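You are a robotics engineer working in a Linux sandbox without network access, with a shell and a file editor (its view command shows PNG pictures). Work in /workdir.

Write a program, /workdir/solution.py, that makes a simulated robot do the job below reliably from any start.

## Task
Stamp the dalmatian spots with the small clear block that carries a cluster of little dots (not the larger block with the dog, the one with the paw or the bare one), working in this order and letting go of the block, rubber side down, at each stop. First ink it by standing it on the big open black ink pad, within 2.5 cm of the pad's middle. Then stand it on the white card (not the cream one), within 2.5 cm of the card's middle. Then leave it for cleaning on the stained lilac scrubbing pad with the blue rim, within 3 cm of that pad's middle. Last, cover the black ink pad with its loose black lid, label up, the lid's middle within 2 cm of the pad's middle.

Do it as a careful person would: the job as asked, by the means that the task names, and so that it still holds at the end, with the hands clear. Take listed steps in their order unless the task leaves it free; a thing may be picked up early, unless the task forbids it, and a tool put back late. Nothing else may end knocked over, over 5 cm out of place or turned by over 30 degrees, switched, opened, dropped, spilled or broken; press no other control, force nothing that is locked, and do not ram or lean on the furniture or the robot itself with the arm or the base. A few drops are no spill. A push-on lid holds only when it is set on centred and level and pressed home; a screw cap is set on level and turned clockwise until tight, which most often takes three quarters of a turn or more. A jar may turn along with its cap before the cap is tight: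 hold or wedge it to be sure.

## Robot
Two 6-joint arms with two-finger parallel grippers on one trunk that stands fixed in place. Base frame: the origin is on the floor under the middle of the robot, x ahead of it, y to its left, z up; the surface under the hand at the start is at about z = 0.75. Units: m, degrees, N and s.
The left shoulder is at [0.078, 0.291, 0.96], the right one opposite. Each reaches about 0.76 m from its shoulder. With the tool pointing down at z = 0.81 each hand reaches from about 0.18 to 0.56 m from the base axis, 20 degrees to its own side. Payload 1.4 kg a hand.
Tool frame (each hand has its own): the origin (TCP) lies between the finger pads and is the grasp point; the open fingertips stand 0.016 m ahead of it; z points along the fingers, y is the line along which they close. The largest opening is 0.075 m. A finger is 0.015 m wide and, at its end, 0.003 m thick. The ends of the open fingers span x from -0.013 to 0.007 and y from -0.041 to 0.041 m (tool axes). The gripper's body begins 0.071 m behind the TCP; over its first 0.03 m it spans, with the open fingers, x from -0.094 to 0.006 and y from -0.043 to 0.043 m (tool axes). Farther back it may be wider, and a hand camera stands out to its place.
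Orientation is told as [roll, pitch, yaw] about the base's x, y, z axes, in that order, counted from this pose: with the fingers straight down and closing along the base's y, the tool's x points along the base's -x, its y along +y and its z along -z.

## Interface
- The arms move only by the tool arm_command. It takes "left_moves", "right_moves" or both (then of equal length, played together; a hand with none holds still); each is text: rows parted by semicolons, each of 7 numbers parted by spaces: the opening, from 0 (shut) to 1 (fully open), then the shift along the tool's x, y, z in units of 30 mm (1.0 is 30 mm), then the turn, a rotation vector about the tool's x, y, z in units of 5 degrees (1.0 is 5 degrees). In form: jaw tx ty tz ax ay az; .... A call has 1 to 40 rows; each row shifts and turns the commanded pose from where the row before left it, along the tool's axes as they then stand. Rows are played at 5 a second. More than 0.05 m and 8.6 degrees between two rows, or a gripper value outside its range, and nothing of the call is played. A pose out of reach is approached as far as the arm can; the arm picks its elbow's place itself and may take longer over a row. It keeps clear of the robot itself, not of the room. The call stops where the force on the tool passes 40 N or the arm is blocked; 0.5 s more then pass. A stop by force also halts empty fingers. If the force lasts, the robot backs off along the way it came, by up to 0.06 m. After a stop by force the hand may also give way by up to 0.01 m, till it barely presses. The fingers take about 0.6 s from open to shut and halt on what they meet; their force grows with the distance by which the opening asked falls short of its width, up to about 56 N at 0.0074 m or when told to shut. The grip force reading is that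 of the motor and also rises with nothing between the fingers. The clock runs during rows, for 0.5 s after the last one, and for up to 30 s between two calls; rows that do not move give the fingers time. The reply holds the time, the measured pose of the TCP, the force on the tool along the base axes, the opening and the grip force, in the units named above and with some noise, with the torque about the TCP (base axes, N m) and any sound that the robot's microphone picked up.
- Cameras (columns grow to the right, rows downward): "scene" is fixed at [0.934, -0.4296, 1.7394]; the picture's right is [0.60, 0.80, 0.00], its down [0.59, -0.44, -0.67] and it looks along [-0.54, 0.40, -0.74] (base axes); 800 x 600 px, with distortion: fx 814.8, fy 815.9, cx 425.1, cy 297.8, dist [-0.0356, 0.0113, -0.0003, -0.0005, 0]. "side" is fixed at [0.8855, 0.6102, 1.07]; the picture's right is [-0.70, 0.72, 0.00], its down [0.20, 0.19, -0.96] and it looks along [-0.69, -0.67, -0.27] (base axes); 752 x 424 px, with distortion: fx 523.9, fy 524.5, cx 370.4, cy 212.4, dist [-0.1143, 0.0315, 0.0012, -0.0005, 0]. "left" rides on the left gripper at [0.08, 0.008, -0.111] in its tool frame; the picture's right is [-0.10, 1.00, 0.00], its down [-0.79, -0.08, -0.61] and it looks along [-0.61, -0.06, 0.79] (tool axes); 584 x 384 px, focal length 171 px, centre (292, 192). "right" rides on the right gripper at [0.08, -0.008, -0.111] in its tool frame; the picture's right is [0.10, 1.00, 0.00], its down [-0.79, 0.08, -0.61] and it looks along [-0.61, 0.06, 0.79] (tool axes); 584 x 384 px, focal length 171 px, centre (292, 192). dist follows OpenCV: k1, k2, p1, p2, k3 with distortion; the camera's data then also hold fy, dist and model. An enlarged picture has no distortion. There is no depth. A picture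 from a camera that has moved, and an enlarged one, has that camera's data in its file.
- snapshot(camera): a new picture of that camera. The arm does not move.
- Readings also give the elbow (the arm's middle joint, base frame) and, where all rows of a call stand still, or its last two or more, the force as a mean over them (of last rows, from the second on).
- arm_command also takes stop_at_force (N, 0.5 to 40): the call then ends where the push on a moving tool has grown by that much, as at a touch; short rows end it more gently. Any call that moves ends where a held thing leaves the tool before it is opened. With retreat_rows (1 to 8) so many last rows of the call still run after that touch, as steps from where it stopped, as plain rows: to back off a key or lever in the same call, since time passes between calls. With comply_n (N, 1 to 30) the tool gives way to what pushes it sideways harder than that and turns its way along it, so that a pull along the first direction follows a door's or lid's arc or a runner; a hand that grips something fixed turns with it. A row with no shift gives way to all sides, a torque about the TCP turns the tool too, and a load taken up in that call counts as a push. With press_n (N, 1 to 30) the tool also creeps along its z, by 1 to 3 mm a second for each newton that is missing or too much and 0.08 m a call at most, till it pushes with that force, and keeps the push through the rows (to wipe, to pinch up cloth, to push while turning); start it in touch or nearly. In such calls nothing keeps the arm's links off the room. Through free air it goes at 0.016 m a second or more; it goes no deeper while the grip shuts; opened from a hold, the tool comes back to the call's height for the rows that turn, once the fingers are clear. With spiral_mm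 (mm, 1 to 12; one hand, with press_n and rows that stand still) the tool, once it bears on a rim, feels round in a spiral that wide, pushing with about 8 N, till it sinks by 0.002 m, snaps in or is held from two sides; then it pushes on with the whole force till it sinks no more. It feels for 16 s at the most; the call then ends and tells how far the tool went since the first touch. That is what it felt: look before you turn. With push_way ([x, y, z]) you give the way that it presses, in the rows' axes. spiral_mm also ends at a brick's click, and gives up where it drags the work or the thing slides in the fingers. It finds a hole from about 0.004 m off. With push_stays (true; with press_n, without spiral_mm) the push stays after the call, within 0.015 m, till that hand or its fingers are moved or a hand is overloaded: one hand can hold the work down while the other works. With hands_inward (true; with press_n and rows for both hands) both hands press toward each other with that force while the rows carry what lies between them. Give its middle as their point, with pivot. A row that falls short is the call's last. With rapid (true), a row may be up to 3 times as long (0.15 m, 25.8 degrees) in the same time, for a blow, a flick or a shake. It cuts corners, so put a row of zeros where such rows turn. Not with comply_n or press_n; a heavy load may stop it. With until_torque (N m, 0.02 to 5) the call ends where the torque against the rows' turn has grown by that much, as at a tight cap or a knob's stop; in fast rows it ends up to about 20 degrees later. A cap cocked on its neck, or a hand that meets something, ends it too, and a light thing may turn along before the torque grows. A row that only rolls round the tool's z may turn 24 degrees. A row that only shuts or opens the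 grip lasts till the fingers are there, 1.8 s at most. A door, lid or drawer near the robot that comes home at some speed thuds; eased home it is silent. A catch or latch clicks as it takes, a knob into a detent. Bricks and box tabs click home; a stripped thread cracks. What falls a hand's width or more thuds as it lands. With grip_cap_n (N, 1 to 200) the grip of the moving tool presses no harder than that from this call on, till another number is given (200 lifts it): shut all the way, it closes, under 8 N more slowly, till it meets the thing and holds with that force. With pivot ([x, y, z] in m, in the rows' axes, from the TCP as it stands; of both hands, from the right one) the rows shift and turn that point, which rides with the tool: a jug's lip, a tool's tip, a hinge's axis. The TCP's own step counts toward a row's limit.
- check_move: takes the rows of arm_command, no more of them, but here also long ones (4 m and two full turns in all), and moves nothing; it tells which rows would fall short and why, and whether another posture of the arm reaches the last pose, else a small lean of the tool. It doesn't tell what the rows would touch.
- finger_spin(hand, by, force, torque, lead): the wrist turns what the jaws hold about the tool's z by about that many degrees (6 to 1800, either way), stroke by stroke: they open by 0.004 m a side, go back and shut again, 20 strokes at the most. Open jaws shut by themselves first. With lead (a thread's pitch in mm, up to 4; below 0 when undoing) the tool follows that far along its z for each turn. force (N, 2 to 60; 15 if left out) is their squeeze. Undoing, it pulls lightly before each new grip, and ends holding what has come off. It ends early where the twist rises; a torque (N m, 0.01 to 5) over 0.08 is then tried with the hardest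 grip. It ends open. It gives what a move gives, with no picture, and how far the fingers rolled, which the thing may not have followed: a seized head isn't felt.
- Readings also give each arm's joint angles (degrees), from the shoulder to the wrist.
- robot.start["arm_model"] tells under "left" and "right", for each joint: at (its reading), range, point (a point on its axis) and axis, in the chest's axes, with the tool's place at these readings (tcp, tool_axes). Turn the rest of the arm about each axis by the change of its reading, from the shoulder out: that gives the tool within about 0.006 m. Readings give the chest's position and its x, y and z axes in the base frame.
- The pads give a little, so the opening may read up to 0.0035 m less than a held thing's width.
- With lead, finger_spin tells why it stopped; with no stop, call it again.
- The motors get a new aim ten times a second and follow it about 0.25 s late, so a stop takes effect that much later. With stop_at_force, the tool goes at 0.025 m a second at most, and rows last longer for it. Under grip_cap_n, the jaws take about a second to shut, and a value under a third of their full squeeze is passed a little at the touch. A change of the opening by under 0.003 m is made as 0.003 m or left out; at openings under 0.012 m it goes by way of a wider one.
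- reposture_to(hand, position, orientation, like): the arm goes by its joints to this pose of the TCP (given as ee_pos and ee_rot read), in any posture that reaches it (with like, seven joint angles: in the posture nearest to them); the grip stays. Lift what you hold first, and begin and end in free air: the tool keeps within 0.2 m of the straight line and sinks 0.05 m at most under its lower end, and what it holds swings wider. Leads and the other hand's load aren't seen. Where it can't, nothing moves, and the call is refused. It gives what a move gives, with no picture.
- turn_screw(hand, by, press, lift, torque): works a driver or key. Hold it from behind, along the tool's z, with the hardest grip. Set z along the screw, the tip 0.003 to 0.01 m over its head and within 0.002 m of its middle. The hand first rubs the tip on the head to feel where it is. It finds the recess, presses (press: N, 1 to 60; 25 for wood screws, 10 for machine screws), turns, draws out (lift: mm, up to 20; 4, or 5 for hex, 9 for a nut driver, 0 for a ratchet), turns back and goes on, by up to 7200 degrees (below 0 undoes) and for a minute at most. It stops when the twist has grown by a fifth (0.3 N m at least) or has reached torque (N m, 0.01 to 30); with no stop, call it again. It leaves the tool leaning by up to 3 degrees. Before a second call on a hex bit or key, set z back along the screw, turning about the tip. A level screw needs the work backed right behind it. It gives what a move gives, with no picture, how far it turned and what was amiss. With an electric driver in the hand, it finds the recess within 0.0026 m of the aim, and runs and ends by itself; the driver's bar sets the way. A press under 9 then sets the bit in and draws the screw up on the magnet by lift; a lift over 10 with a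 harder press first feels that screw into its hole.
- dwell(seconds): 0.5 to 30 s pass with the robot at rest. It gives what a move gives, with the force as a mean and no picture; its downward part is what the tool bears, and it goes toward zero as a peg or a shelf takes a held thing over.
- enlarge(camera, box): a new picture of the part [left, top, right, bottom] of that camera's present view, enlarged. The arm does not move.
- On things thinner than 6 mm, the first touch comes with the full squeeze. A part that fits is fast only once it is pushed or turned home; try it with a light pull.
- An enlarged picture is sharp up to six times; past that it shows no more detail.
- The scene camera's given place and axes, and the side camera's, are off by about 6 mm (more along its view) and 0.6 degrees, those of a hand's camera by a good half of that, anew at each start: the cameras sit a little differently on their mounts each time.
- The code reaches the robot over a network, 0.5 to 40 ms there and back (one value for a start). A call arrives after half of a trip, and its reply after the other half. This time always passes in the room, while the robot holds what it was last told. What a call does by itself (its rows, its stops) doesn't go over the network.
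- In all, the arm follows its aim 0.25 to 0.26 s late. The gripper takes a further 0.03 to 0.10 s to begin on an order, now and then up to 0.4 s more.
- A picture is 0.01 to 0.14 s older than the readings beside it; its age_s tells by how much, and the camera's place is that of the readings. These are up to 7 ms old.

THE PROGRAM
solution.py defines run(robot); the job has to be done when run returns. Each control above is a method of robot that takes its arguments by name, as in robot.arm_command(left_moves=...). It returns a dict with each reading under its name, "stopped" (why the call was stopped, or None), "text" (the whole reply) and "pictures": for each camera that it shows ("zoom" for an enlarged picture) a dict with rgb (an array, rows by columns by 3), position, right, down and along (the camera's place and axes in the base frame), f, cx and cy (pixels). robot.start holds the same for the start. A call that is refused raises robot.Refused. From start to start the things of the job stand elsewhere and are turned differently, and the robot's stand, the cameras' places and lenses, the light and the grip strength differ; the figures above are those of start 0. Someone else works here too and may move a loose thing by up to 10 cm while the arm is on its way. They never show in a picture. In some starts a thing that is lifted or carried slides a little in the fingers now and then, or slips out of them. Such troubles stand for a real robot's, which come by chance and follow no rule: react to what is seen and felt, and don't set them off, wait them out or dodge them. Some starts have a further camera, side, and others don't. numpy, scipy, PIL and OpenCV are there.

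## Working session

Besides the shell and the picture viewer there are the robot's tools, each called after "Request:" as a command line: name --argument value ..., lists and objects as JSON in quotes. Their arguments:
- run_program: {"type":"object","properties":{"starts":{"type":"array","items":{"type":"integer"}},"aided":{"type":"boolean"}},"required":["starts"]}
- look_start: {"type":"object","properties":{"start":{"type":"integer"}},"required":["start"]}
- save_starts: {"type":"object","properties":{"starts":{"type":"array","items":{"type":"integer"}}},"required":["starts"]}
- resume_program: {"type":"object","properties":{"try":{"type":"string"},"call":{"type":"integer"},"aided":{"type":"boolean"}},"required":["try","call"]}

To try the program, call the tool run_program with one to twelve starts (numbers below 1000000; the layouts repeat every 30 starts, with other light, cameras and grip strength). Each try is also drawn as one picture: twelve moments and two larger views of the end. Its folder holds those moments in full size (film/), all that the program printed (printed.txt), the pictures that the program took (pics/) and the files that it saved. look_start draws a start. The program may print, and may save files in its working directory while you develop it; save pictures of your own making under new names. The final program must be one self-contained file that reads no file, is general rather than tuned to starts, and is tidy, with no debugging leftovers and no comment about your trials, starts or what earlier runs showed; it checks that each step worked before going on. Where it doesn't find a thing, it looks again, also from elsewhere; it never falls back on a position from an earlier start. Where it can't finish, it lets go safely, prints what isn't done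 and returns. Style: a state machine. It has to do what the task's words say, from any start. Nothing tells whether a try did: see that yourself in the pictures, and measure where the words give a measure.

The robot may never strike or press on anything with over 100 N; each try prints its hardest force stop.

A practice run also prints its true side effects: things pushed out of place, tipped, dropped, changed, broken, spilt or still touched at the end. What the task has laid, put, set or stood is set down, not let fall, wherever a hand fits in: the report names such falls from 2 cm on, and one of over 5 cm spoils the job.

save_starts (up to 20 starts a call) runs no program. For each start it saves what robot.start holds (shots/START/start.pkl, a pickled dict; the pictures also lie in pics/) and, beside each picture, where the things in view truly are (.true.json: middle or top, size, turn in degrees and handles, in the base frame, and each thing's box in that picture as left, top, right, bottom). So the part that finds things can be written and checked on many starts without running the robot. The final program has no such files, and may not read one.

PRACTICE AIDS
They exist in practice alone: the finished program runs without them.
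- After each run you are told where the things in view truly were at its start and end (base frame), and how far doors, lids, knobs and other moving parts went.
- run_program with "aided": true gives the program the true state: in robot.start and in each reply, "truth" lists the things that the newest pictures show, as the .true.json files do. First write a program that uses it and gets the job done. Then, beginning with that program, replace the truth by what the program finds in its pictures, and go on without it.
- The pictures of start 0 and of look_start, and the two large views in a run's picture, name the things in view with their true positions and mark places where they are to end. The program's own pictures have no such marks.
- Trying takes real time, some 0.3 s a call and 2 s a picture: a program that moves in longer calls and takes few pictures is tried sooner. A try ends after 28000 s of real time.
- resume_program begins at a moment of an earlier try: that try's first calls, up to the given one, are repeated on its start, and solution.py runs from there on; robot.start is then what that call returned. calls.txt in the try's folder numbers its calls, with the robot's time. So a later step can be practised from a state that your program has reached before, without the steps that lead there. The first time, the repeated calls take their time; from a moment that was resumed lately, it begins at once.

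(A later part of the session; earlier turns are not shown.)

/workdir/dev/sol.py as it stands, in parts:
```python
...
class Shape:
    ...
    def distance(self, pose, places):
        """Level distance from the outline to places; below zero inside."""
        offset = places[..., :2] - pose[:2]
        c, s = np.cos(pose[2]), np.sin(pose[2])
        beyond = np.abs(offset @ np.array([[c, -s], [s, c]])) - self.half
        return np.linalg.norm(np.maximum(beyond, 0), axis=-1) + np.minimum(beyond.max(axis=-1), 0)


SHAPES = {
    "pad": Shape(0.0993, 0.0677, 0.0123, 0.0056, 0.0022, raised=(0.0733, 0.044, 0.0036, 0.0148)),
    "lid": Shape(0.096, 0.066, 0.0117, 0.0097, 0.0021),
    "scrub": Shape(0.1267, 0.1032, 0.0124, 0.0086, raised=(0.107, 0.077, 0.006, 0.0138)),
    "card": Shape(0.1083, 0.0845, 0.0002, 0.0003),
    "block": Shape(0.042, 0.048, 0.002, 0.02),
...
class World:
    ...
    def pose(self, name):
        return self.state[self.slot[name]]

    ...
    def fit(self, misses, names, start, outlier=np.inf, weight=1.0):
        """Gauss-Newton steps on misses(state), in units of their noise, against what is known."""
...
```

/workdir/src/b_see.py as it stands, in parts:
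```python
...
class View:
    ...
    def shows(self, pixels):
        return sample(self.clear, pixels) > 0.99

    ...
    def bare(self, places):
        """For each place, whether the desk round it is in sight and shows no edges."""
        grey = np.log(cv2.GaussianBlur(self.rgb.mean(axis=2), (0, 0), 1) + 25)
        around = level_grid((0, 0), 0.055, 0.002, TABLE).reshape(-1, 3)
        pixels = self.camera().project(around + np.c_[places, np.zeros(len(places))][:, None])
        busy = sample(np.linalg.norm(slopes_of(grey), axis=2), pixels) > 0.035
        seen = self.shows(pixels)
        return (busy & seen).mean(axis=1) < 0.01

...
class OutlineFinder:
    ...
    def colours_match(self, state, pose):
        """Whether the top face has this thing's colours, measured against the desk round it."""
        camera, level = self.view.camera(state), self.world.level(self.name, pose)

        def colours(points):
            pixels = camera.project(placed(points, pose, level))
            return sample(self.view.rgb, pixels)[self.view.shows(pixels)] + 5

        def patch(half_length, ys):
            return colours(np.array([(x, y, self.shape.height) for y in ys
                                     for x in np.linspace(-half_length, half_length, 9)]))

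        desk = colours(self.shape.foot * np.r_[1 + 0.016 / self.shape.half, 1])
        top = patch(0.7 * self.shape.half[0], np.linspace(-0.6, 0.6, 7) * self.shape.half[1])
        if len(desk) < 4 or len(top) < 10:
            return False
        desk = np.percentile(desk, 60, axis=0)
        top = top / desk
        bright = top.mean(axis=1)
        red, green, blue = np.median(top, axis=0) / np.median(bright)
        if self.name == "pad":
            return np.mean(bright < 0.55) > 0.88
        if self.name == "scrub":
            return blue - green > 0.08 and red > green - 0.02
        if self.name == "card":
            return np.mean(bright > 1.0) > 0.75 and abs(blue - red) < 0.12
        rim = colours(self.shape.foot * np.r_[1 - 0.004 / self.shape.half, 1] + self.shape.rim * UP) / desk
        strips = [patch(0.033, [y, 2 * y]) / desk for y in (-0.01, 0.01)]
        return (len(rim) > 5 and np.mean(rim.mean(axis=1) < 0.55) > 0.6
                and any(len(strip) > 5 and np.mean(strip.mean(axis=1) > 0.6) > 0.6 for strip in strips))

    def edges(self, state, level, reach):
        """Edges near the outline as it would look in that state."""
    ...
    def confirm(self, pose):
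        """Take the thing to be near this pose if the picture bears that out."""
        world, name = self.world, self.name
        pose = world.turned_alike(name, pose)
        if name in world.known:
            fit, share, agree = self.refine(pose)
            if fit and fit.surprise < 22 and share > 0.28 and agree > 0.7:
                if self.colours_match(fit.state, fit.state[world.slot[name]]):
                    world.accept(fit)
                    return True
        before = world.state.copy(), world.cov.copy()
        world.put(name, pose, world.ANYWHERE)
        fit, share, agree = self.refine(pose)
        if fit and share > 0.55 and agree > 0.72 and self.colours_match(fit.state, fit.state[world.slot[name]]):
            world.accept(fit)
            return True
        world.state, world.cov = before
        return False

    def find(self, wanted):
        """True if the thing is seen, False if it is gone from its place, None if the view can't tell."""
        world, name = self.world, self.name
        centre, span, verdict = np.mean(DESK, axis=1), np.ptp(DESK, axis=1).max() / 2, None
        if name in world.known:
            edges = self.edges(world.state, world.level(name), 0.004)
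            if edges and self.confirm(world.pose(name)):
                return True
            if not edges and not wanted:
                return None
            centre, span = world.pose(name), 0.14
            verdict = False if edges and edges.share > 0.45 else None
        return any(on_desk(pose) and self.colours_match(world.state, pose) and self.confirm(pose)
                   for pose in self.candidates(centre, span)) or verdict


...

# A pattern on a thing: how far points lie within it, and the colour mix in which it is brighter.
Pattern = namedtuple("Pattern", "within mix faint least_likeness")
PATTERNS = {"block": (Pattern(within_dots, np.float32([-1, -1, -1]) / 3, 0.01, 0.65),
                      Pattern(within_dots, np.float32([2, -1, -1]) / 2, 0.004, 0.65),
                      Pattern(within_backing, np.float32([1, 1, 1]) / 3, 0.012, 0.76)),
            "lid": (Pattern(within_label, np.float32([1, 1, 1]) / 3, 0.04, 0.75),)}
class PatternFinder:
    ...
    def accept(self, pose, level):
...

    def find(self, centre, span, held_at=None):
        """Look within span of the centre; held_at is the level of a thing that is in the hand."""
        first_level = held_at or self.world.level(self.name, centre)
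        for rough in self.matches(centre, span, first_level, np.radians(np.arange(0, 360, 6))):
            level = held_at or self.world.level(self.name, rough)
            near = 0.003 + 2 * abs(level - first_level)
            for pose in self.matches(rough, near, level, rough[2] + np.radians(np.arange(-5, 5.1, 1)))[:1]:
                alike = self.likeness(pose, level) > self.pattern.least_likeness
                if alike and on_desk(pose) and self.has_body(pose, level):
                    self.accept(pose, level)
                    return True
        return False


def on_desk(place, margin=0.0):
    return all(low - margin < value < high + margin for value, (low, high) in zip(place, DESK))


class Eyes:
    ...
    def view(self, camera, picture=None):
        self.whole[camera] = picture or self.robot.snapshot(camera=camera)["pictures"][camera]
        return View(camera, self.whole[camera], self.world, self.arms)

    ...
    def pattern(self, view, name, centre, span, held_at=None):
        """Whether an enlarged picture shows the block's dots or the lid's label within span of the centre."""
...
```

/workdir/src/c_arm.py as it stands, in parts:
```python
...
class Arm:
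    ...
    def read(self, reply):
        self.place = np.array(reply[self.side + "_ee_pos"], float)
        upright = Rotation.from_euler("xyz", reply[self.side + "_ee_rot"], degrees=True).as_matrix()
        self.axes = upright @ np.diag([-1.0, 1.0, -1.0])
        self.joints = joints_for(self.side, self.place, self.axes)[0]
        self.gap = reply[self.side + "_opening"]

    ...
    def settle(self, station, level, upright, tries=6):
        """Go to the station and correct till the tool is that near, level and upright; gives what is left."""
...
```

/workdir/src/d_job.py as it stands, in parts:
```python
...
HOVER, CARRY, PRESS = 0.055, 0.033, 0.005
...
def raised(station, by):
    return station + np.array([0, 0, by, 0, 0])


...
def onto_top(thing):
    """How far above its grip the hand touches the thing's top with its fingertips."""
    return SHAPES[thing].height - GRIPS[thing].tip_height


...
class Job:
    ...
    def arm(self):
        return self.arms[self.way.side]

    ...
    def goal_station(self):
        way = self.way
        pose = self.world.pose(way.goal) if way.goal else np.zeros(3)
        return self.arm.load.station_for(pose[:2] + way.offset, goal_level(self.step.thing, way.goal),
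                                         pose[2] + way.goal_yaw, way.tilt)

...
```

```bash
cd /workdir; cat src/c_arm.py; cat dev/wrap.py; cat dev/build.sh; cat dev/views.py
```

```text
# ---------------------------------------------------------------- moving

class Interrupted(Exception):
    """A move ended early: the hand met something or lost what it held."""


class Load:
    """A thing in a hand, and how it lies against the hand's station."""

    def __init__(self, name, pose, level, station):
        self.name = name
        self.offset = placed(np.r_[pose[:2] - station[:2], 0], (0, 0, -station[3]), level - station[2])
        self.yaw = pose[2] - station[3]

    def pose_at(self, station):
        x, y, level = placed(self.offset, station[[0, 1, 3]], station[2])
        return np.r_[x, y, station[3] + self.yaw], level

    def station_for(self, place, level, yaw, tilt):
        """The station that brings the thing to this place with its sides square to the yaw."""
        yaw = yaw - wrap(self.yaw, np.pi / 2)
        return np.r_[np.r_[place, level] - placed(self.offset, (0, 0, yaw), 0), yaw, tilt]


class Arm:
    """One arm: moves its tool to true stations and corrects for the joints' friction."""

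    ROW_SHIFT, ROW_TURN, MOST_ROWS = 0.03, np.radians(5), 40
    # How far the command has to lead each joint before friction lets it go.
    STICKING = np.radians([0.15, 0.65, 0.45, 0.4, 0.25, 0.25])

    def __init__(self, robot, side, world):
        self.robot, self.side, self.world = robot, side, world
        self.mount = np.zeros(6)
        self.load = None
        self.jaw = 1.0
        self.read(robot.start)
        self.aim = self.place, self.axes

    def read(self, reply):
        self.place = np.array(reply[self.side + "_ee_pos"], float)
        upright = Rotation.from_euler("xyz", reply[self.side + "_ee_rot"], degrees=True).as_matrix()
        self.axes = upright @ np.diag([-1.0, 1.0, -1.0])
        self.joints = joints_for(self.side, self.place, self.axes)[0]
        self.gap = reply[self.side + "_opening"]

    def to_tool(self, picture):
        """Place and axes of this hand's camera in the tool's frame."""
        return self.axes.T @ (picture["position"] - self.place), self.axes.T @ picture_axes(picture)

    def station(self):
        return station_of(*self.world.true_tool(self.side, self.joints))

    def body_room(self, stations, gap):
        """How far the hand stays from the robot's base plate and from the arm's own column."""
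        axes = tool_axes(stations)
        hand = np.vstack([*finger_points(gap), PALM, CAMERA_BOX])
        points = stations[..., None, :3] + hand @ np.swapaxes(axes, -1, -2)
        plate = np.maximum(points[..., 0] - PLATE_FRONT, points[..., 2] - PLATE_TOP).min(axis=-1)
        camera = stations[..., :3] + axes @ CAMERA_PLACE - ARM_BASE[self.side]
        return np.minimum(plate, np.linalg.norm(camera[..., :2], axis=-1) - COLUMN_RADIUS)

    def path(self, start, end):
        """Joint angles for an arc round the arm's base, bent where needed to stay in reach and clear."""
        def polar(station):
            angle = bearing(self.side, station)
            radius = np.linalg.norm((station[:3] - ARM_BASE[self.side])[:2])
            return np.r_[radius, angle, station[2], wrap(station[3] - angle), station[4]]

        share = np.linspace(0, 1, 61)
        radius, angle, z, yaw, tilt = (polar(start) + share[:, None] * (polar(end) - polar(start))).T
        step = 0.002 * np.minimum(1, 10 * np.minimum(share, 1 - share))
        for _ in range(30):
            stations = np.c_[(ARM_BASE[self.side] + radius[:, None] * heading(angle))[:, :2], z, yaw + angle, tilt]
            joints, spare = self.world.readings_for(self.side, stations)
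            too_far = spare < 0.002
            too_near = self.body_room(stations, self.jaw * FULL_GAP) < 0.002
            if not np.any(too_far | too_near):
                break
            radius = radius + step * (1.0 * too_near - too_far)
        return joints

    def lag(self):
        return joints_for(self.side, *self.aim)[0] - self.joints

    def play(self, poses, **options):
        """Lead the commanded pose through these poses, a row each."""
        for first in range(0, len(poses), self.MOST_ROWS):
            steps = [self.aim, *poses[first:first + self.MOST_ROWS]]
            rows = [(self.jaw, *(axes.T @ (to_place - place) / self.ROW_SHIFT), *turn_between(axes, to_axes) / self.ROW_TURN)
                    for (place, axes), (to_place, to_axes) in zip(steps, steps[1:])]
            text = "; ".join(" ".join(f"{value:.5f}" for value in row) for row in rows)
            place, axes = self.place, self.axes
            reply = self.robot.arm_command(**{self.side + "_moves": text}, **options)
            self.read(reply)
            self.world.arm_moved(self.side, np.linalg.norm(self.place - place) / 0.25
                                 + np.linalg.norm(turn_between(axes, self.axes)) / 1.5)
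            self.aim = (self.place, self.axes) if reply["stopped"] else steps[-1]
            if reply["stopped"]:
                raise Interrupted(reply["stopped"])

    def follow(self, path, pace):
        """Command these joint angles one after the other, in even rows no longer than pace."""
        path = np.vstack([self.joints + self.lag(), path])
        points, frames = links_at(self.side, path)
        effort = np.r_[0, np.cumsum(np.maximum(
            np.linalg.norm(np.diff(points[-1], axis=0), axis=1) / pace,
            np.linalg.norm(turn_between(frames[:-1], frames[1:]), axis=1) / np.radians(6)))]
        count = int(effort[-1]) + 1
        marks = np.r_[np.arange(count) + 0.5, count, count] * effort[-1] / count
        points, frames = links_at(self.side, np.stack([np.interp(marks, effort, joint) for joint in path.T], axis=1))
        self.play(list(zip(points[-1], frames)))

    def lead_through(self, path, pace):
        """Bring the joints along this path, each one's command ahead by what it sticks."""
        pull = np.clip(np.gradient(path, axis=0) * len(path) / np.radians(0.5), -1, 1)
        self.follow(path + pull * self.STICKING + (1 - np.abs(pull)) * self.lag(), pace)

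    def move(self, station, pace=0.02):
        path = self.path(self.station(), station)
        self.lead_through(path + (self.joints - path[0]) * np.linspace(1, 0, len(path))[:, None], pace)

    def correct(self, station):
        """Lead the command on by what the joints fall short of the station."""
        short, lag = self.world.readings_for(self.side, station)[0] - self.joints, self.lag()
        reverses = (short * lag < 0) & (np.abs(short) > np.radians(0.12))
        lag = np.where(reverses, 0.5 * np.sign(short) * self.STICKING, lag) + 0.85 * short
        self.follow(self.joints + np.clip(lag, -3 * self.STICKING, 3 * self.STICKING), 0.012)

    def settle(self, station, level, upright, tries=6):
        """Go to the station and correct till the tool is that near, level and upright; gives what is left."""
        self.move(station, 0.012)
        for _ in range(tries):
            short = station[:3] - self.station()[:3]
            if np.linalg.norm(short[:2]) < level and abs(short[2]) < upright:
                break
            self.correct(station)
        return station[:3] - self.station()[:3]

    def relax(self):
        """Stop pressing: command the pose that the tool has."""
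        self.follow(self.joints, 0.012)

    def set_gap(self, gap, **options):
        self.jaw = float(np.clip(gap / FULL_GAP, 0, 1))
        self.play([self.aim] * 5, **options)

# ======== dev logging only
import pickle as _pk, copy as _cp
np.set_printoptions(precision=4, suppress=True, linewidth=200)
_NM={'pad':'black ink pad','lid':'black ink pad lid','scrub':'stamp scrubbing pad','card':'white card scrap','block':'small acrylic block'}
class _Rob:
    def __init__(s,r):
        s._r=r;s.start=r.start;s.Refused=r.Refused;s.n=0;s.T={};s.last=r.start;s.note(r.start)
    def note(s,rep):
        for t in rep.get('truth') or []: s.T[t['name']]=t
    def __getattr__(s,k):
        f=getattr(s._r,k)
        def g(**kw):
            s.n+=1;rep=f(**kw);s.note(rep)
            if 'left_ee_pos' in rep: s.last=rep
            return rep
        return g
def _tp(t):
    if 'own_corners' in t:
        C=np.array(t['own_corners']);d=(C[1]-C[0])+(C[2]-C[3]);return np.r_[C.mean(0)[:2],np.arctan2(d[1],d[0])]
    return np.r_[t['centre'][:2],np.radians(t['yaw'])]
_run=run
def run(robot):
    rob=_Rob(robot);LOG=open('dev.txt','w');views=[]
    def P(*a): print(f"[{rob.n:3d} {rob.last['t']:5.1f}]",*a,file=LOG,flush=True)
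    job=Job(rob);w=job.world
    def errs():
        o=[]
        for k,n in _NM.items():
            if n in rob.T and k in w.known:
                e=w.pose(k)-_tp(rob.T[n]);o.append(f"{k} {e[0]*1e3:.1f} {e[1]*1e3:.1f} {np.degrees(wrap(e[2],np.pi)):.1f}")
            elif k in w.known: o.append(f"{k}@{w.pose(k)[0]:.3f},{w.pose(k)[1]:.3f},{np.degrees(w.pose(k)[2]):.0f}")
        return ' | '.join(o)
    def hook(cls,name,after):
        f=getattr(cls,name)
        f=getattr(f,'_f',f)
        def g(self,*a,**k):
            try: r=f(self,*a,**k)
            except Exception as e:
                if cls is Job: P('STATE',name,'RAISED',repr(e)[:150])
                raise
            after(self,r,*a,**k);return r
        g._f=f;g.__name__=name;setattr(cls,name,g)
    for st in 'survey search plan approach grasp carry aim_anew set_down drag verify recover review give_up'.split():
        def after(self,r,st=st):
            P('STATE',st,'->',getattr(r,'__name__',r),errs())
            if st in('plan','aim_anew') and r and r.__name__ in('approach','carry'):
                t=self.way;P('   PLAN',self.index,type(t).__name__,t.side,'tilt',round(np.degrees(t.tilt)),'pick',self.pick_station(),t[3:])
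            if st in('set_down','grasp','drag','recover','review','carry') and rob.T: P('   TRUTH',*[f"{k} {np.round(rob.T[n]['centre'],3).tolist()} {rob.T[n].get('yaw')} {rob.T[n].get('tilt')}" for k,n in _NM.items() if n in rob.T and 'centre' in rob.T[n]])
        hook(Job,st,after)
    def mv(tag):
        def f(self,r,station,*a,**k):
            e=self.station()-station
            P('  ',tag,self.side,station[:3],np.degrees(station[3:]).round(0),'err',(e[:3]*1e3).round(1),np.degrees(wrap(e[3:])).round(1),'lag',np.degrees(self.lag()).round(2),'F',rob.last[self.side+'_force'],'gap',self.gap)
        return f
    hook(Arm,'move',mv('move'));hook(Arm,'correct',mv('corr'))
    hook(Arm,'set_gap',lambda self,r,*a,**k:P('   gap',self.side,self.gap,rob.last[self.side+'_finger_force'],self.station()[:3],'F',rob.last[self.side+'_force']))
    hook(Load,'__init__',lambda self,r,*a:P('   load',self.name,(self.offset*1e3).round(1),round(np.degrees(wrap(self.yaw,np.pi/2)),1)))
    init=getattr(View.__init__,'_f',View.__init__);seen={}
    def vinit(self,name,picture,world,arms):
        key=id(picture)
        if key not in seen: seen[key]=(picture,cv2.imencode('.png',np.asarray(picture['rgb']))[1])
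        views.append(dict(n=rob.n,name=name,pic={k:v for k,v in picture.items() if k!='rgb'},png=seen[key][1],world=_cp.deepcopy(world.__dict__),truth=dict(rob.T),step=job.index,
            arms={h:{k:(_cp.deepcopy(v.__dict__) if k=='load' and v else _cp.deepcopy(v)) for k,v in a.__dict__.items() if k not in('robot','world')} for h,a in arms.items()}))
        init(self,name,picture,world,arms);self.k=len(views)-1
    vinit._f=init;View.__init__=vinit
    hook(Eyes,'outlines',lambda self,r,view,wanted=None:P('   view',view.k,view.name,wanted,r,errs()))
    def pf(self,r,c,s,h=None):
        views[self.view.k].update(dots=(np.array(c),s),thing=self.name,held=h)
        if r or self.pattern is PATTERNS[self.name][-1]: P('   patt',self.view.k,self.view.name,self.name,'held' if h else '',r,[id(p) for p in PATTERNS[self.name]].index(id(self.pattern)),round(getattr(self,'lk',0),2),errs() if r else '')
    hook(PatternFinder,'find',pf)
    hook(PatternFinder,'likeness',lambda self,r,*a:setattr(self,'lk',r))
    try: job.run()
    finally:
        P('END',errs());P('mounts',{h:a.mount for h,a in job.arms.items()});P('arms',{h:w.state[w.slot[h]] for h in SIDES})
        _pk.dump(views,open('views.pkl','wb'))
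#!/bin/sh
cd /workdir
cat src/a_geom.py src/b_see.py src/c_arm.py src/d_job.py > dev/sol.py
cp dev/sol.py solution.py
[ "$1" = dev ] && cat dev/wrap.py >> solution.py
exit 0
import sys,pickle; sys.path.insert(0,'/workdir/dev')
from fit1 import tpose,NM,save,montage,np,cv2
import sol as S
NM=dict(NM,block='small acrylic block')
def load_views(run): return pickle.load(open(f'/workdir/runs/{run}/views.pkl','rb'))
def rebuild(d):
    w=S.World();w.__dict__.update({k:(v.copy() if hasattr(v,'copy') else v) for k,v in d['world'].items()});arms={}
    for h,a in d['arms'].items():
        A=S.Arm.__new__(S.Arm);A.__dict__.update(a);A.world=w;arms[h]=A
        if isinstance(A.load,dict): L=S.Load.__new__(S.Load);L.__dict__.update(A.load);A.load=L
        else: A.load=None
    pic=dict(d['pic'],rgb=cv2.imdecode(d['png'],1))
    return S.View(d['name'],pic,w,arms),w,arms
def draw(v,w,label='',mask=True,names=None):
    im=v.rgb.copy()
    if mask: im[v.clear<.5]=im[v.clear<.5]*.8+[0,0,45]
    im=im.astype(np.uint8)
    for k in (w.known if names is None else names):
        P=S.placed(S.SHAPES[k].points,w.pose(k),w.level(k))
        if v.camera().depth(P).min()>.02: cv2.polylines(im,[cv2.convexHull((v.camera().project(P)*16).astype(np.int32))],True,(255,0,0) if k in('lid','block') else (0,255,0),1,cv2.LINE_AA,4)
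    cv2.putText(im,label,(5,20),0,.6,(255,255,0),2)
    return im
if __name__=='__main__':
    V=load_views(sys.argv[1]);ims=[];raw=sys.argv[2]=='raw'
    for k in map(int,sys.argv[3:]):
        v,w,_=rebuild(V[k]);im=draw(v,w,f"{k} {v.name}",not raw,[] if raw else None);ims.append(cv2.resize(im,(584,int(584*im.shape[0]/im.shape[1])),interpolation=cv2.INTER_AREA))
    save('m0.png',montage(ims,3))
```

```bash
cd /workdir; cat src/d_job.py
```

```text
# ---------------------------------------------------------------- planning

Step = namedtuple("Step", "thing goal within words")
STEPS = (Step("block", "pad", 0.025, "inking the block on the black pad"),
         Step("block", "card", 0.025, "stamping the white card"),
         Step("block", "scrub", 0.03, "leaving the block on the scrubbing pad"),
         Step("lid", "pad", 0.02, "covering the ink pad"))
Grip = namedtuple("Grip", "tip_height open_gap least most force drag_gap")
GRIPS = {"block": Grip(0.005, 0.067, 0.035, 0.052, 30, 0.02), "lid": Grip(0.0025, FULL_GAP, 0.058, 0.071, 20, 0.036)}
HOVER, CARRY, PRESS = 0.055, 0.033, 0.005
# A way to move a thing: the hand, its tilt, its yaw against the thing's own, and at the goal the thing's
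# offset from the middle and the hand's yaw against the goal's own. With no goal they give a place on the desk.
Transfer = namedtuple("Transfer", "side tilt grip_yaw goal offset goal_yaw")
# A way to drag a thing by its top: the hand, its tilt, its yaw against the thing's own, and the shift.
Drag = namedtuple("Drag", "side tilt grip_yaw shift")


def raised(station, by):
    return station + np.array([0, 0, by, 0, 0])


def grip_station(thing, place, level, yaw, tilt):
    """The station of a hand that holds the thing by its middle; the arguments broadcast."""
    ahead = 0.002 * np.cos(tilt) + 0.01 * np.sin(tilt)
    return np.stack(np.broadcast_arrays(
        place[..., 0] - ahead * np.cos(yaw), place[..., 1] - ahead * np.sin(yaw),
        level + GRIPS[thing].tip_height + tip_depth(tilt), yaw, tilt), axis=-1)


def onto_top(thing):
    """How far above its grip the hand touches the thing's top with its fingertips."""
    return SHAPES[thing].height - GRIPS[thing].tip_height


def goal_level(thing, goal):
    if goal is None:
        return TABLE
    return TABLE + (LID_SEAT if thing == "lid" else SHAPES[goal].height)


def cheapest(costs):
    """The index of the least cost, or None if all are infinite."""
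    return np.unravel_index(costs.argmin(), costs.shape) if np.isfinite(costs.min()) else None


class Planner:
    """Chooses hand, tilt and yaws so that this step and the later ones are well within reach."""

    TILTS = np.radians([-20, -10, 0, 10, 15, 20, 25, 30, 35, 40, 45])
    ALL_YAWS = np.radians(np.arange(0, 360, 7.5))
    YAWS = {"block": ALL_YAWS, "lid": np.radians([0, 180])}
    GRIP_YAWS = {"block": np.radians([0, 90, 180, 270]), "lid": np.radians([0, 180])}
    IN_PLACE = np.zeros((1, 2))
    OFFSETS = {"block": np.vstack([IN_PLACE, 0.012 * heading(np.radians(np.arange(0, 360, 45)))[:, :2]]),
               "lid": IN_PLACE}
    SHIFTS = level_grid((0, 0), 0.06, 0.015, 0).reshape(-1, 3)[:, :2]
    SPOTS = np.array([(x, y) for x in np.arange(0.3, 0.55, 0.04) for y in np.arange(-0.28, 0.29, 0.04)])
    DETOUR = 20

    def __init__(self, world, arms):
        self.world, self.arms = world, arms
        self.failed = Counter()

    def hand_room(self, stations, gap, ignore):
        """How far the fingers and the camera stay from the other things."""
        hand = np.vstack([finger[2:7] for finger in finger_points(gap)] + [CAMERA_BOX])
        points = stations[..., None, :3] + hand @ np.swapaxes(tool_axes(stations), -1, -2)
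        room = np.full(stations.shape[:-1], 1.0)
        for name in self.world.known - {"card", *ignore}:
            top = self.world.level(name) + SHAPES[name].height
            beside = SHAPES[name].distance(self.world.pose(name), points)
            room = np.minimum(room, np.maximum(beside, points[..., 2] - top).min(axis=-1))
        return room

    def thing_room(self, thing, places, yaw):
        """How far the thing would stay from the other things at each of these places."""
        foot = places[:, None] + placed(SHAPES[thing].foot, (0, 0, yaw), 0)[:, :2]
        return np.min([SHAPES[name].distance(self.world.pose(name), foot).min(axis=-1)
                       for name in self.world.ever_seen - {thing}], axis=0)

    def strain(self, side, stations, gap, ignore):
        """A cost that grows as a station nears any limit, and is infinite beyond one."""
        margins = [(self.arms[side].body_room(stations, gap) - 0.004) / 0.008,
                   (self.hand_room(stations, gap, ignore) - 0.001) / 0.005]
        for height in (0, HOVER):
            joints, spare = self.world.readings_for(side, raised(stations, height))
            room = np.minimum(joints - JOINT_LOW, JOINT_HIGH - joints).min(axis=-1)
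            margins += [(spare - 0.003) / 0.015, (room - np.radians(2)) / np.radians(8)]
        margins = np.array(margins)
        cost = np.where(margins > 0, np.exp(-np.abs(margins)), np.inf).sum(axis=0)
        return cost + 1.5 * (stations[..., 4] / self.TILTS[-1]) ** 2

    def site_costs(self, thing, pose, level, offsets, yaws, ignore=(), gap=None):
        """Strain by hand, offset, yaw and tilt for holding the thing at that pose."""
        places, yaws = (pose[:2] + offsets)[:, None, None], (pose[2] + yaws)[:, None]
        stations = grip_station(thing, places, level, yaws, self.TILTS)
        return np.array([self.strain(side, stations, gap or GRIPS[thing].open_gap, [thing, *ignore])
                         + 0.05 * np.abs(wrap(yaws - bearing(side, places))) for side in SIDES])

    def pick_costs(self, thing, under_way):
        """Strain by hand, grip yaw and tilt for taking the thing; a transfer under way keeps its grip."""
        world, yaws = self.world, self.GRIP_YAWS[thing]
        if under_way:
            costs = np.full((len(SIDES), len(yaws), len(self.TILTS)), np.inf)
            costs[SIDES.index(under_way.side), yaws == under_way.grip_yaw, self.TILTS == under_way.tilt] = 0
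            return costs
        pose = world.pose(thing)
        under = [name for name in OUTLINED if SHAPES[name].distance(world.pose(name), pose) < 0]
        failures = np.array([[self.failed[thing, side, yaw] for yaw in yaws] for side in SIDES])
        return self.site_costs(thing, pose, world.level(thing), self.IN_PLACE, yaws, under)[:, 0] + failures[..., None]

    def goal_costs(self, index):
        """Strain at this step's goal, with the best way on from there added."""
        thing, goal = STEPS[index][:2]
        offsets = self.OFFSETS[thing]
        here = self.site_costs(thing, self.world.pose(goal), goal_level(thing, goal), offsets, self.YAWS[thing], [goal])
        total = here + 70 * np.linalg.norm(offsets, axis=1)[:, None, None]
        if index + 1 < len(STEPS) and STEPS[index + 1].thing == thing:
            total = total + self.onward_costs(index + 1, here)[..., None]
        return total

    def onward_costs(self, index, site):
        """By offset and yaw of a site, the least strain of gripping the thing there anew for this step."""
        ways = len(self.GRIP_YAWS[STEPS[index].thing])
        costs = (site + self.goal_costs(index).min(axis=(1, 2), keepdims=True)).min(axis=(0, 3))
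        return np.minimum(np.tile(costs.reshape(len(costs), ways, -1).min(axis=1), ways), self.DETOUR)

    def best_transfer(self, thing, under_way, goal, costs, offsets, yaws):
        best = cheapest(self.pick_costs(thing, under_way)[:, :, None, None] + costs[:, None])
        if best is None:
            return None
        side, grip, offset, yaw, tilt = best
        return Transfer(SIDES[side], self.TILTS[tilt], self.GRIP_YAWS[thing][grip], goal, offsets[offset], yaws[yaw])

    def transfer(self, index, under_way=None):
        """The best transfer straight to this step's goal, or None."""
        thing, goal = STEPS[index][:2]
        return self.best_transfer(thing, under_way, goal, self.goal_costs(index), self.OFFSETS[thing], self.YAWS[thing])

    def relay(self, index, spots, under_way=None):
        """The best transfer to a free one of these spots on the desk from which the step can go on, or None."""
        thing, yaws = STEPS[index].thing, self.ALL_YAWS[::2]
        spots = spots[np.minimum(*(self.thing_room(thing, spots, yaw) for yaw in (0, np.pi / 2))) > 0.02]
        if len(spots) == 0:
            return None
        here = self.site_costs(thing, np.zeros(3), TABLE, spots, yaws)
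        onward = self.onward_costs(index, here)
        if not under_way:
            onward[onward >= self.DETOUR] = np.inf
        way = 2 * np.linalg.norm(spots - self.world.pose(thing)[:2], axis=1)
        return self.best_transfer(thing, under_way, None, here + (onward + way[:, None])[..., None], spots, yaws)

    def drag(self, index):
        """The best drag to a place where the thing can be gripped, or None."""
        thing, shifts, yaws = STEPS[index].thing, self.SHIFTS, self.ALL_YAWS[::2]
        pose, top = self.world.pose(thing), self.world.level(thing) + onto_top(thing)
        grips = self.site_costs(thing, pose, TABLE, shifts, self.GRIP_YAWS[thing]).min(axis=2)
        goal = np.minimum(self.goal_costs(index).min(axis=(1, 2)), self.DETOUR)
        worth = (grips + goal[:, None]).min(axis=(0, 2)) + 10 * np.linalg.norm(shifts, axis=1)
        rooms = np.array([self.thing_room(thing, pose[:2] + share * shifts, pose[2]) for share in (0, 0.3, 0.6, 1)])
        worth[np.any(rooms < np.minimum(rooms[0] - 0.002, 0.008), axis=0) | (rooms[-1] < 0.008)] = np.inf
        start, end = (self.site_costs(thing, pose, top, offsets, yaws, self.world.touching(thing), GRIPS[thing].drag_gap)
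                      for offsets in (self.IN_PLACE, shifts))
        best = cheapest(start + end + worth[:, None, None])
        if best is None:
            return None
        side, shift, yaw, tilt = best
        return Drag(SIDES[side], self.TILTS[tilt], yaws[yaw], shifts[shift])


# ---------------------------------------------------------------- the job

class Job:
    """The state machine: each state is a method that returns the next one."""

    PARKED = {"left": np.array([0.3, 0.35, 0.97, np.radians(-25), np.radians(20)]),
              "right": np.array([0.3, -0.35, 0.97, np.radians(25), np.radians(20)])}
    LOOKOUTS = [np.array([x, y]) for y in (-0.12, 0.12, -0.34, 0.34) for x in (0.58, 0.36)]
    MOST_TRIES, MOST_TROUBLES = 14, 20

    def __init__(self, robot):
        self.robot = robot
        self.world = World()
        self.arms = {side: Arm(robot, side, self.world) for side in SIDES}
        self.eyes = Eyes(robot, self.world, self.arms)
        self.planner = Planner(self.world, self.arms)
        self.index = 0
        self.way = None
        self.planned = {}
        self.missed_at = {}
        self.laid = set()
        self.tries, self.layings = Counter(), Counter()
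        self.reviewed = False

    def run(self):
        state, troubles = self.survey, 0
        while state:
            try:
                state = state()
            except (Interrupted, self.robot.Refused, np.linalg.LinAlgError, cv2.error) as trouble:
                print("Trouble:", trouble)
                troubles += 1
                if state == self.give_up:
                    return
                state = self.recover if troubles < self.MOST_TROUBLES else self.give_up

    # ------------------------------------------------------------ helpers

    @property
    def step(self):
        return STEPS[self.index]

    @property
    def arm(self):
        return self.arms[self.way.side]

    def cameras(self):
        """All cameras, the working hand's first."""
        side = self.way.side if self.way else SIDES[0]
        return [side, *self.eyes.fixed[:1], *(other for other in SIDES if other != side), *self.eyes.fixed[1:]]

    def missing(self):
        return sorted({name for step in STEPS[self.index:] for name in step[:2]} - self.world.known)

    def pick_station(self):
        thing, pose = self.step.thing, self.world.pose(self.step.thing)
        return grip_station(thing, pose, self.world.level(thing), pose[2] + self.way.grip_yaw, self.way.tilt)

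    def goal_station(self):
        way = self.way
        pose = self.world.pose(way.goal) if way.goal else np.zeros(3)
        return self.arm.load.station_for(pose[:2] + way.offset, goal_level(self.step.thing, way.goal),
                                         pose[2] + way.goal_yaw, way.tilt)

    def check_on(self, name):
        """Look for a thing; one that is gone from its place is lost, unless a search has found it there again."""
        world = self.world
        if name and self.eyes.look(self.cameras(), name) is False:
            if np.linalg.norm(world.pose(name)[:2] - self.missed_at.get(name, np.inf)) > 0.008:
                self.missed_at[name] = world.pose(name)[:2]
                world.lose(name, world.pose(name))

    def has_moved(self, name):
        if name is None:
            return False
        change = self.world.pose(name) - self.planned[name]
        return name not in self.world.known or np.linalg.norm(change[:2]) > 0.012 or abs(wrap(change[2])) > 0.15

    def is_done(self):
        """Whether the step's thing was set down and is seen at its goal; the lid gets more tries to sit well."""
        step = self.step
        within = 0.006 if step.thing == "lid" and self.layings[self.index] < 3 else step.within - 0.005
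        return (self.index in self.laid and {step.thing, step.goal} <= self.world.known
                and self.world.apart(step.thing, step.goal) < within)

    def rise(self, arm, height):
        station = arm.station()
        if station[2] < height - 0.004:
            arm.move(raised(station, height - station[2]))

    def park(self, *arms):
        for arm in arms:
            if np.linalg.norm(arm.station()[:3] - self.PARKED[arm.side][:3]) > 0.04:
                self.rise(arm, TABLE + 0.09)
                arm.move(self.PARKED[arm.side], 0.04)

    def take_turn(self, arm):
        self.park(*(other for other in self.arms.values() if other is not arm))

    def lift_load(self):
        """Raise the load just over whatever lies on its way, so that it can't fall far; gives its level."""
        arm, world = self.arm, self.world
        pose, level = arm.load.pose_at(arm.station())
        way = links_at(arm.side, arm.path(arm.station(), self.goal_station()))[0][-1]
        reach = np.hypot(*SHAPES[arm.load.name].half) + 0.015
        tops = [world.level(name) + SHAPES[name].height for name in world.known - {arm.load.name}
                if SHAPES[name].distance(world.pose(name), way).min() < reach]
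        clear = max(TABLE + CARRY, max(tops, default=0) + 0.011)
        if level < clear - 0.004:
            arm.settle(raised(arm.station(), clear - level), 0.01, 0.004, tries=2)
        return clear

    def let_go(self, arm):
        """Open the hand where it is and lift it clear."""
        load, station = arm.load, arm.station()
        self.world.put(load.name, load.pose_at(station)[0], [0.006, 0.006, 0.1])
        arm.relax()
        arm.load = None
        arm.set_gap(GRIPS[load.name].open_gap)
        self.rise(arm, station[2] + HOVER)

    def free_spots(self):
        return self.planner.SPOTS[self.eyes.view("scene").bare(self.planner.SPOTS)]

    def hunt(self, cameras, tiles, near=None):
        """Look for what is missing from where the hands are; True once all is found."""
        world = self.world
        self.eyes.look(cameras)
        for name in PATTERNS.keys() & self.missing():
            if name in world.ever_seen:
                likeliest = world.pose(name)
            else:
                likeliest = np.mean([world.pose(other) for other in world.known] or [np.mean(DESK, axis=1)], axis=0)
            self.eyes.sweep(cameras, name, likeliest if near is None else near, tiles)
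        return not self.missing()

    # ------------------------------------------------------------ states

    def survey(self):
        """Clear the view, learn how the hands' cameras sit, and take a first look."""
        for camera in self.eyes.fixed:
            self.eyes.outlines(self.eyes.view(camera, self.robot.start["pictures"][camera]))
        for arm in self.arms.values():
            arm.set_gap(FULL_GAP)
            first = self.eyes.fingers(arm.side)
            arm.move(self.PARKED[arm.side], 0.04)
            arm.mount = fit_mount(arm, [first, self.eyes.fingers(arm.side)])
        self.eyes.look([*self.eyes.fixed, *SIDES])
        return self.plan

    def search(self):
        """Look for what is missing: from here, then with the arms out of the way, then from above the desk."""
        world = self.world
        lost = [world.pose(name)[:2] for name in self.missing() if name in world.ever_seen]
        if lost and self.hunt(self.cameras()[:2], 1):
            return self.plan
        self.park(*self.arms.values())
        if self.hunt([*self.eyes.fixed[:1], *SIDES, *self.eyes.fixed[1:]], 12):
            return self.plan
        for place in lost + self.LOOKOUTS:
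            arm = self.arms["left" if place[1] > 0 else "right"]
            angle, base = bearing(arm.side, place), ARM_BASE[arm.side]
            radius = np.clip(np.linalg.norm(place - base[:2]) - 0.03, 0.25, 0.48)
            self.take_turn(arm)
            arm.move(np.r_[(base + radius * heading(angle))[:2], TABLE + 0.14, angle, np.radians(10)], 0.03)
            if self.hunt([arm.side], 3, place):
                return self.plan
        print("Not found:", ", ".join(self.missing()))
        return self.give_up

    def plan(self):
        """Move on past what is done, and choose how to go about the next step."""
        while self.index < len(STEPS) and self.is_done():
            self.index += 1
        if self.index == len(STEPS):
            return None if self.reviewed else self.review
        self.tries[self.index] += 1
        if self.tries[self.index] > self.MOST_TRIES:
            return self.give_up
        if self.missing():
            return self.search
        planner = self.planner
        self.way = planner.transfer(self.index) or planner.relay(self.index, self.free_spots()) or planner.drag(self.index)
        self.planned = {name: self.world.pose(name) for name in SHAPES}
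        return self.approach if self.way else self.give_up

    def approach(self):
        """Bring the hand over the thing and see that it is still there."""
        arm, thing = self.arm, self.step.thing
        dragging = isinstance(self.way, Drag)
        self.reviewed = False
        self.take_turn(arm)
        self.rise(arm, TABLE + HOVER + 0.015)
        arm.jaw = (GRIPS[thing].drag_gap if dragging else GRIPS[thing].open_gap) / FULL_GAP
        arm.move(raised(self.pick_station(), HOVER), 0.03)
        self.check_on(thing)
        if self.has_moved(thing) or self.has_moved(self.step.goal):
            return self.plan
        return self.drag if dragging else self.grasp

    def drag(self):
        """Draw the thing by its top to where the fingers can get round it."""
        arm, thing, world = self.arm, self.step.thing, self.world
        start = raised(self.pick_station(), onto_top(thing) - 1.5 * PRESS)
        arm.settle(raised(start, 0.016), 0.004, 0.004)
        arm.move(start, 0.008)
        arm.lead_through(arm.path(start, start + np.r_[self.way.shift, 0, 0, 0]), 0.006)
        arm.relax()
        self.rise(arm, start[2] + HOVER)
        world.put(thing, world.pose(thing) + np.r_[self.way.shift, 0], [0.02, 0.02, 0.3])
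        self.check_on(thing)
        return self.plan

    def grasp(self):
        """Look once more from close by, go down round the thing and close on it."""
        arm, thing, world, grip = self.arm, self.step.thing, self.world, GRIPS[self.step.thing]
        arm.settle(raised(self.pick_station(), onto_top(thing) + 0.01), 0.003, 0.004)
        self.check_on(thing)
        if self.has_moved(thing):
            self.rise(arm, self.pick_station()[2] + HOVER)
            return self.plan
        self.planner.failed[thing, arm.side, self.way.grip_yaw] += 1
        arm.settle(raised(self.pick_station(), onto_top(thing) + 0.005), 0.0015, 0.003)
        if arm.settle(self.pick_station(), 0.002, 0.0012, tries=4)[2] < -0.6 * onto_top(thing):
            raise Interrupted(f"the fingers stand on something beside the {thing}")
        self.laid.discard(self.index)
        arm.set_gap(0, grip_cap_n=grip.force)
        if not grip.least < arm.gap < grip.most:
            raise Interrupted(f"the fingers closed to {arm.gap:.3f} m, which is not the {thing}")
        self.planner.failed[thing, arm.side, self.way.grip_yaw] -= 1
        for name in world.touching(thing):
            world.loosen(name)
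        arm.load = Load(thing, world.pose(thing), world.level(thing), arm.station())
        arm.load.offset[1], arm.load.yaw = 0.0, -self.way.grip_yaw
        return self.carry

    def carry(self):
        """Bring the thing over its goal and see that the goal is still there."""
        arm, way = self.arm, self.way
        level = self.lift_load()
        arm.move(raised(self.goal_station(), level - goal_level(self.step.thing, way.goal)))
        self.check_on(way.goal)
        return self.aim_anew if self.has_moved(way.goal) else self.set_down

    def aim_anew(self):
        """Keep the grip and head for the goal's new place, or else for a free spot on the desk."""
        planner, goal = self.planner, self.step.goal
        self.tries[self.index] += 1
        self.world.put(self.step.thing, self.arm.load.pose_at(self.arm.station())[0], [0.006, 0.006, 0.1])
        way = goal in self.world.known and planner.transfer(self.index, self.way)
        way = way or planner.relay(self.index, self.free_spots(), self.way)
        if way is None or self.tries[self.index] > self.MOST_TRIES:
            return self.give_up
        self.way, self.planned[goal] = way, self.world.pose(goal)
        return self.carry

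    def set_down(self):
        """See how the thing lies in the fingers now, lower it till it bears, and let go."""
        arm, thing, goal, world = self.arm, self.step.thing, self.way.goal, self.world
        arm.settle(raised(self.goal_station(), 0.014), 0.003, 0.004)
        pose, level = arm.load.pose_at(arm.station())
        if self.eyes.pattern(self.eyes.view(arm.side), thing, pose, 0.02, level):
            arm.load = Load(thing, world.pose(thing), level, arm.station())
        self.check_on(goal)
        if self.has_moved(goal):
            return self.aim_anew
        arm.settle(raised(self.goal_station(), 0.008), 0.0012 if thing == "lid" else 0.003, 0.003)
        arm.settle(raised(self.goal_station(), -PRESS), 0.01, PRESS + 0.001, tries=2)
        if arm.gap < GRIPS[thing].least:
            raise Interrupted(f"the {thing} is no longer between the fingers")
        if goal:
            self.laid.add(self.index)
            self.layings[self.index] += 1
            world.loosen(goal)
        self.let_go(arm)
        return self.verify

    def verify(self):
        """See where the thing and its goal have ended up."""
        self.check_on(self.step.thing)
        self.check_on(self.way.goal)
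        return self.plan

    def recover(self):
        """After a move that ended early or a grip that failed: keep what is still held, else free the hand."""
        if self.way is None:
            return self.survey
        arm, thing = self.arm, self.step.thing if self.index < len(STEPS) else "block"
        arm.relax()
        arm.set_gap(arm.jaw * FULL_GAP)
        if arm.load and GRIPS[thing].least < arm.gap < GRIPS[thing].most:
            return self.aim_anew
        pose = arm.load.pose_at(arm.station())[0] if arm.load else self.world.pose(thing)
        for name in OUTLINED:
            self.world.loosen(name)
        self.world.lose(thing, pose)
        arm.load = None
        arm.set_gap(GRIPS[thing].open_gap)
        self.rise(arm, TABLE + 0.1)
        return self.plan

    def review(self):
        """With the hands clear, see that the last two steps still hold."""
        self.park(*self.arms.values())
        self.index, self.reviewed = len(STEPS) - 2, True
        for step in STEPS[self.index:]:
            self.check_on(step.thing)
            self.check_on(step.goal)
        return self.plan

    def give_up(self):
        """Say what is left, set down what is held, and clear the hands."""
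        print("Not done:", "; ".join(step.words for step in STEPS[self.index:]))
        for arm in self.arms.values():
            if arm.load:
                pose, level = arm.load.pose_at(arm.station())
                arm.move(raised(arm.station(), self.world.level(arm.load.name, pose) - level - PRESS), 0.008)
                self.let_go(arm)
        self.park(*self.arms.values())


def run(robot):
    Job(robot).run()
```

```bash
cd /workdir; python - <<'E'
import re
p='src/b_see.py';s=open(p).read()
s=s.replace('''        """Whether the top face has this thing's colours, measured against the desk round it."""''','''        """Whether the top face has this thing's colours against the desk round it; None if it is hidden."""''')
s=s.replace('''        if len(desk) < 4 or len(top) < 10:
            return False
''','''        if len(desk) < 4 or len(top) < 10:
            return None
''')
s=s.replace('''            return np.mean(bright < 0.55) > 0.88
''','''            return bool(np.mean(bright < 0.55) > 0.88)
''')
s=s.replace('''            return blue - green > 0.08 and red > green - 0.02
''','''            return bool(blue - green > 0.08 and red > green - 0.02)
''')
s=s.replace('''            return np.mean(bright > 1.0) > 0.75 and abs(blue - red) < 0.12
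''','''            return bool(np.mean(bright > 1.0) > 0.75 and abs(blue - red) < 0.12)
''')
s=s.replace('''        return (len(rim) > 5 and np.mean(rim.mean(axis=1) < 0.55) > 0.6
                and any(len(strip) > 5 and np.mean(strip.mean(axis=1) > 0.6) > 0.6 for strip in strips))
''','''        return bool(len(rim) > 5 and np.mean(rim.mean(axis=1) < 0.55) > 0.6
                    and any(len(strip) > 5 and np.mean(strip.mean(axis=1) > 0.6) > 0.6 for strip in strips))
''')
s=s.replace('''                if self.colours_match(fit.state, fit.state[world.slot[name]]):
                    world.accept(fit)
                    return True
        before''','''                if self.colours_match(fit.state, fit.state[world.slot[name]]) is not False:
                    world.accept(fit)
                    return True
        before''')
s=s.replace('''            verdict = False if edges and edges.share > 0.45 else None
''','''            if edges and edges.share > 0.45:
                unlike = self.colours_match(world.state, centre) is False
                verdict = False if unlike or edges.strong.mean() < 0.35 else None
''')
s=s.replace('''# A pattern on a thing: how far points lie within it, and the colour mix in which it is brighter.
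Pattern = namedtuple("Pattern", "within mix faint least_likeness")
''','''# A pattern on a thing: how far points lie within it, the colour mix in which it is brighter,
# and what the thing has to stand on for it to count.
Pattern = namedtuple("Pattern", "within mix faint least_likeness only_on", defaults=[None])
''')
s=s.replace('''np.float32([1, 1, 1]) / 3, 0.012, 0.76)),''','''np.float32([1, 1, 1]) / 3, 0.012, 0.76, "pad")),''')
s=s.replace('''    def find(self, centre, span, held_at=None):
        """Look within span of the centre; held_at is the level of a thing that is in the hand."""
        first_level''','''    def can_be_at(self, place, margin=0.0):
        ground = self.pattern.only_on
        if ground:
            return ground in self.world.ever_seen and SHAPES[ground].distance(self.world.pose(ground), place) < margin
        return on_desk(place, margin)

    def find(self, centre, span, held_at=None):
        """Look within span of the centre; held_at is the level of a thing that is in the hand."""
        if not self.can_be_at(centre, 1.5 * span):
            return False
        first_level''')
s=s.replace("if alike and on_desk(pose) and self.has_body","if alike and self.can_be_at(pose) and self.has_body")
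s=s.replace('''        seen = self.shows(pixels)
        return (busy & seen).mean(axis=1) < 0.01''','''        return (busy & self.shows(pixels)).mean(axis=1) < 0.01''')
s=s.replace('"""For each place, whether the desk round it is in sight and shows no edges."""','"""For each place, whether the desk round it shows no edges."""')
open(p,'w').write(s)
p='src/d_job.py';s=open(p).read()
s=s.replace("HOVER, CARRY, PRESS = 0.055, 0.033, 0.005","HOVER, CARRY, PRESS, DRAG_PRESS = 0.055, 0.033, 0.002, 0.006")
s=s.replace("onto_top(thing) - 1.5 * PRESS)","onto_top(thing) - DRAG_PRESS)")
s=s.replace("arm.settle(raised(self.goal_station(), -PRESS), 0.01, PRESS + 0.001, tries=2)","arm.settle(raised(self.goal_station(), -PRESS), 0.01, PRESS + 0.002, tries=1)")
s=s.replace('''        if self.eyes.pattern(self.eyes.view(arm.side), thing, pose, 0.02, level):''','''        if thing == "lid" and self.eyes.pattern(self.eyes.view(arm.side), thing, pose, 0.02, level):''')
open(p,'w').write(s)
E
sh dev/build.sh dev; cat dev/t_plan.py; ls runs | tail -8; grep -E "PLAN" runs/008_start12/dev.txt
```

```text
import sys,time; sys.path.insert(0,'/workdir/dev')
from fit1 import load,tpose,NM,np
import sol as S
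class R: pass
def sim(j,spots=None):
    w=j.world;out=[];j.index=0
    for _ in range(10):
        if j.index==4: break
        p=j.planner
        t=j.way=p.transfer(j.index) or p.relay(j.index,p.SPOTS if spots is None else spots) or p.drag(j.index)
        if t is None: out.append('NONE');j.index+=1;continue
        th=j.step.thing;a=j.pick_station()
        if isinstance(t,S.Drag):
            out.append(f"DRAG {th} {t.side[0]} t{np.degrees(t.tilt):.0f} y{np.degrees(S.wrap(a[3])):.0f} {t.shift.round(3)}");w.put(th,w.pose(th)+np.r_[t.shift,0],[.001]*3);continue
        j.arm.load=S.Load(th,w.pose(th),w.level(th),a);b=j.goal_station()
        out.append(f"{'' if t.goal else 'RELAY '+str(t.offset.round(2))}{t.side[0]} t{np.degrees(t.tilt):3.0f} {np.degrees(S.wrap(a[3]-S.bearing(t.side,a))):4.0f}>{np.degrees(S.wrap(b[3]-S.bearing(t.side,b))):4.0f} {'o' if t.offset.any() else ' '} s{1e3*min(w.readings_for(t.side,S.raised(x,h))[1] for x in (a,b) for h in (0,S.HOVER)):3.0f}")
        w.put(th,j.arm.load.pose_at(b)[0],[.001]*3);j.arm.load=None
        if t.goal: j.index+=1
    return out
def job(i):
    s,T=load(i);r=R();r.start=s;j=S.Job(r);w=j.world
    for k,n in dict(NM,block='small acrylic block').items(): w.put(k,tpose(T[n]),[.001]*3);w.seen(k)
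    return j
if __name__=='__main__':
  for i in range(30):
    j=job(i);t0=time.time();p=j.planner
    spots=p.SPOTS[j.eyes.view('scene',j.robot.start['pictures']['scene']).bare(p.SPOTS)]
    print(i,len(spots),*sim(j,spots),'%.1fs'%(time.time()-t0),sep=' | ')
005_start8
006_start13
007_start1
007_start6
008_start1
008_start12
008_start13
008_start4
[ 26  10.1]    PLAN 0 Transfer left tilt 25 pick [ 0.5679  0.1179  0.7718 -0.7854  0.4363] ('pad', array([0., 0.]), np.float64(0.39269908169872414))
[ 51  52.3]    PLAN 1 Transfer left tilt 20 pick [ 0.514   0.0617  0.7868 -0.5063  0.3491] ('card', array([0., 0.]), np.float64(0.6544984694978736))
[ 77  78.5]    PLAN 2 Transfer left tilt 10 pick [ 0.5389  0.2104  0.7723 -0.1394  0.1745] ('scrub', array([0., 0.]), np.float64(3.9269908169872414))
[103 103.9]    PLAN 3 Transfer right tilt 15 pick [ 0.5433 -0.2889  0.7696 -0.8004  0.2618] (None, array([ 0.38, -0.08]), np.float64(5.759586531581287))
[108 112.2]    PLAN 3 Transfer right tilt 30 pick [ 0.6013 -0.3163  0.7691 -0.939   0.5236] (None, array([ 0.38, -0.08]), np.float64(5.759586531581287))
[111 114.5]    PLAN 3 Transfer right tilt 35 pick [ 0.6164 -0.3243  0.7686 -0.9479  0.6109] (None, array([ 0.42, -0.04]), np.float64(6.021385919380437))
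[133 143.0]    PLAN 3 Transfer left tilt 20 pick [ 0.415  -0.0378  0.7695 -0.2528  0.3491] ('pad', array([0., 0.]), np.float64(0.0))
```

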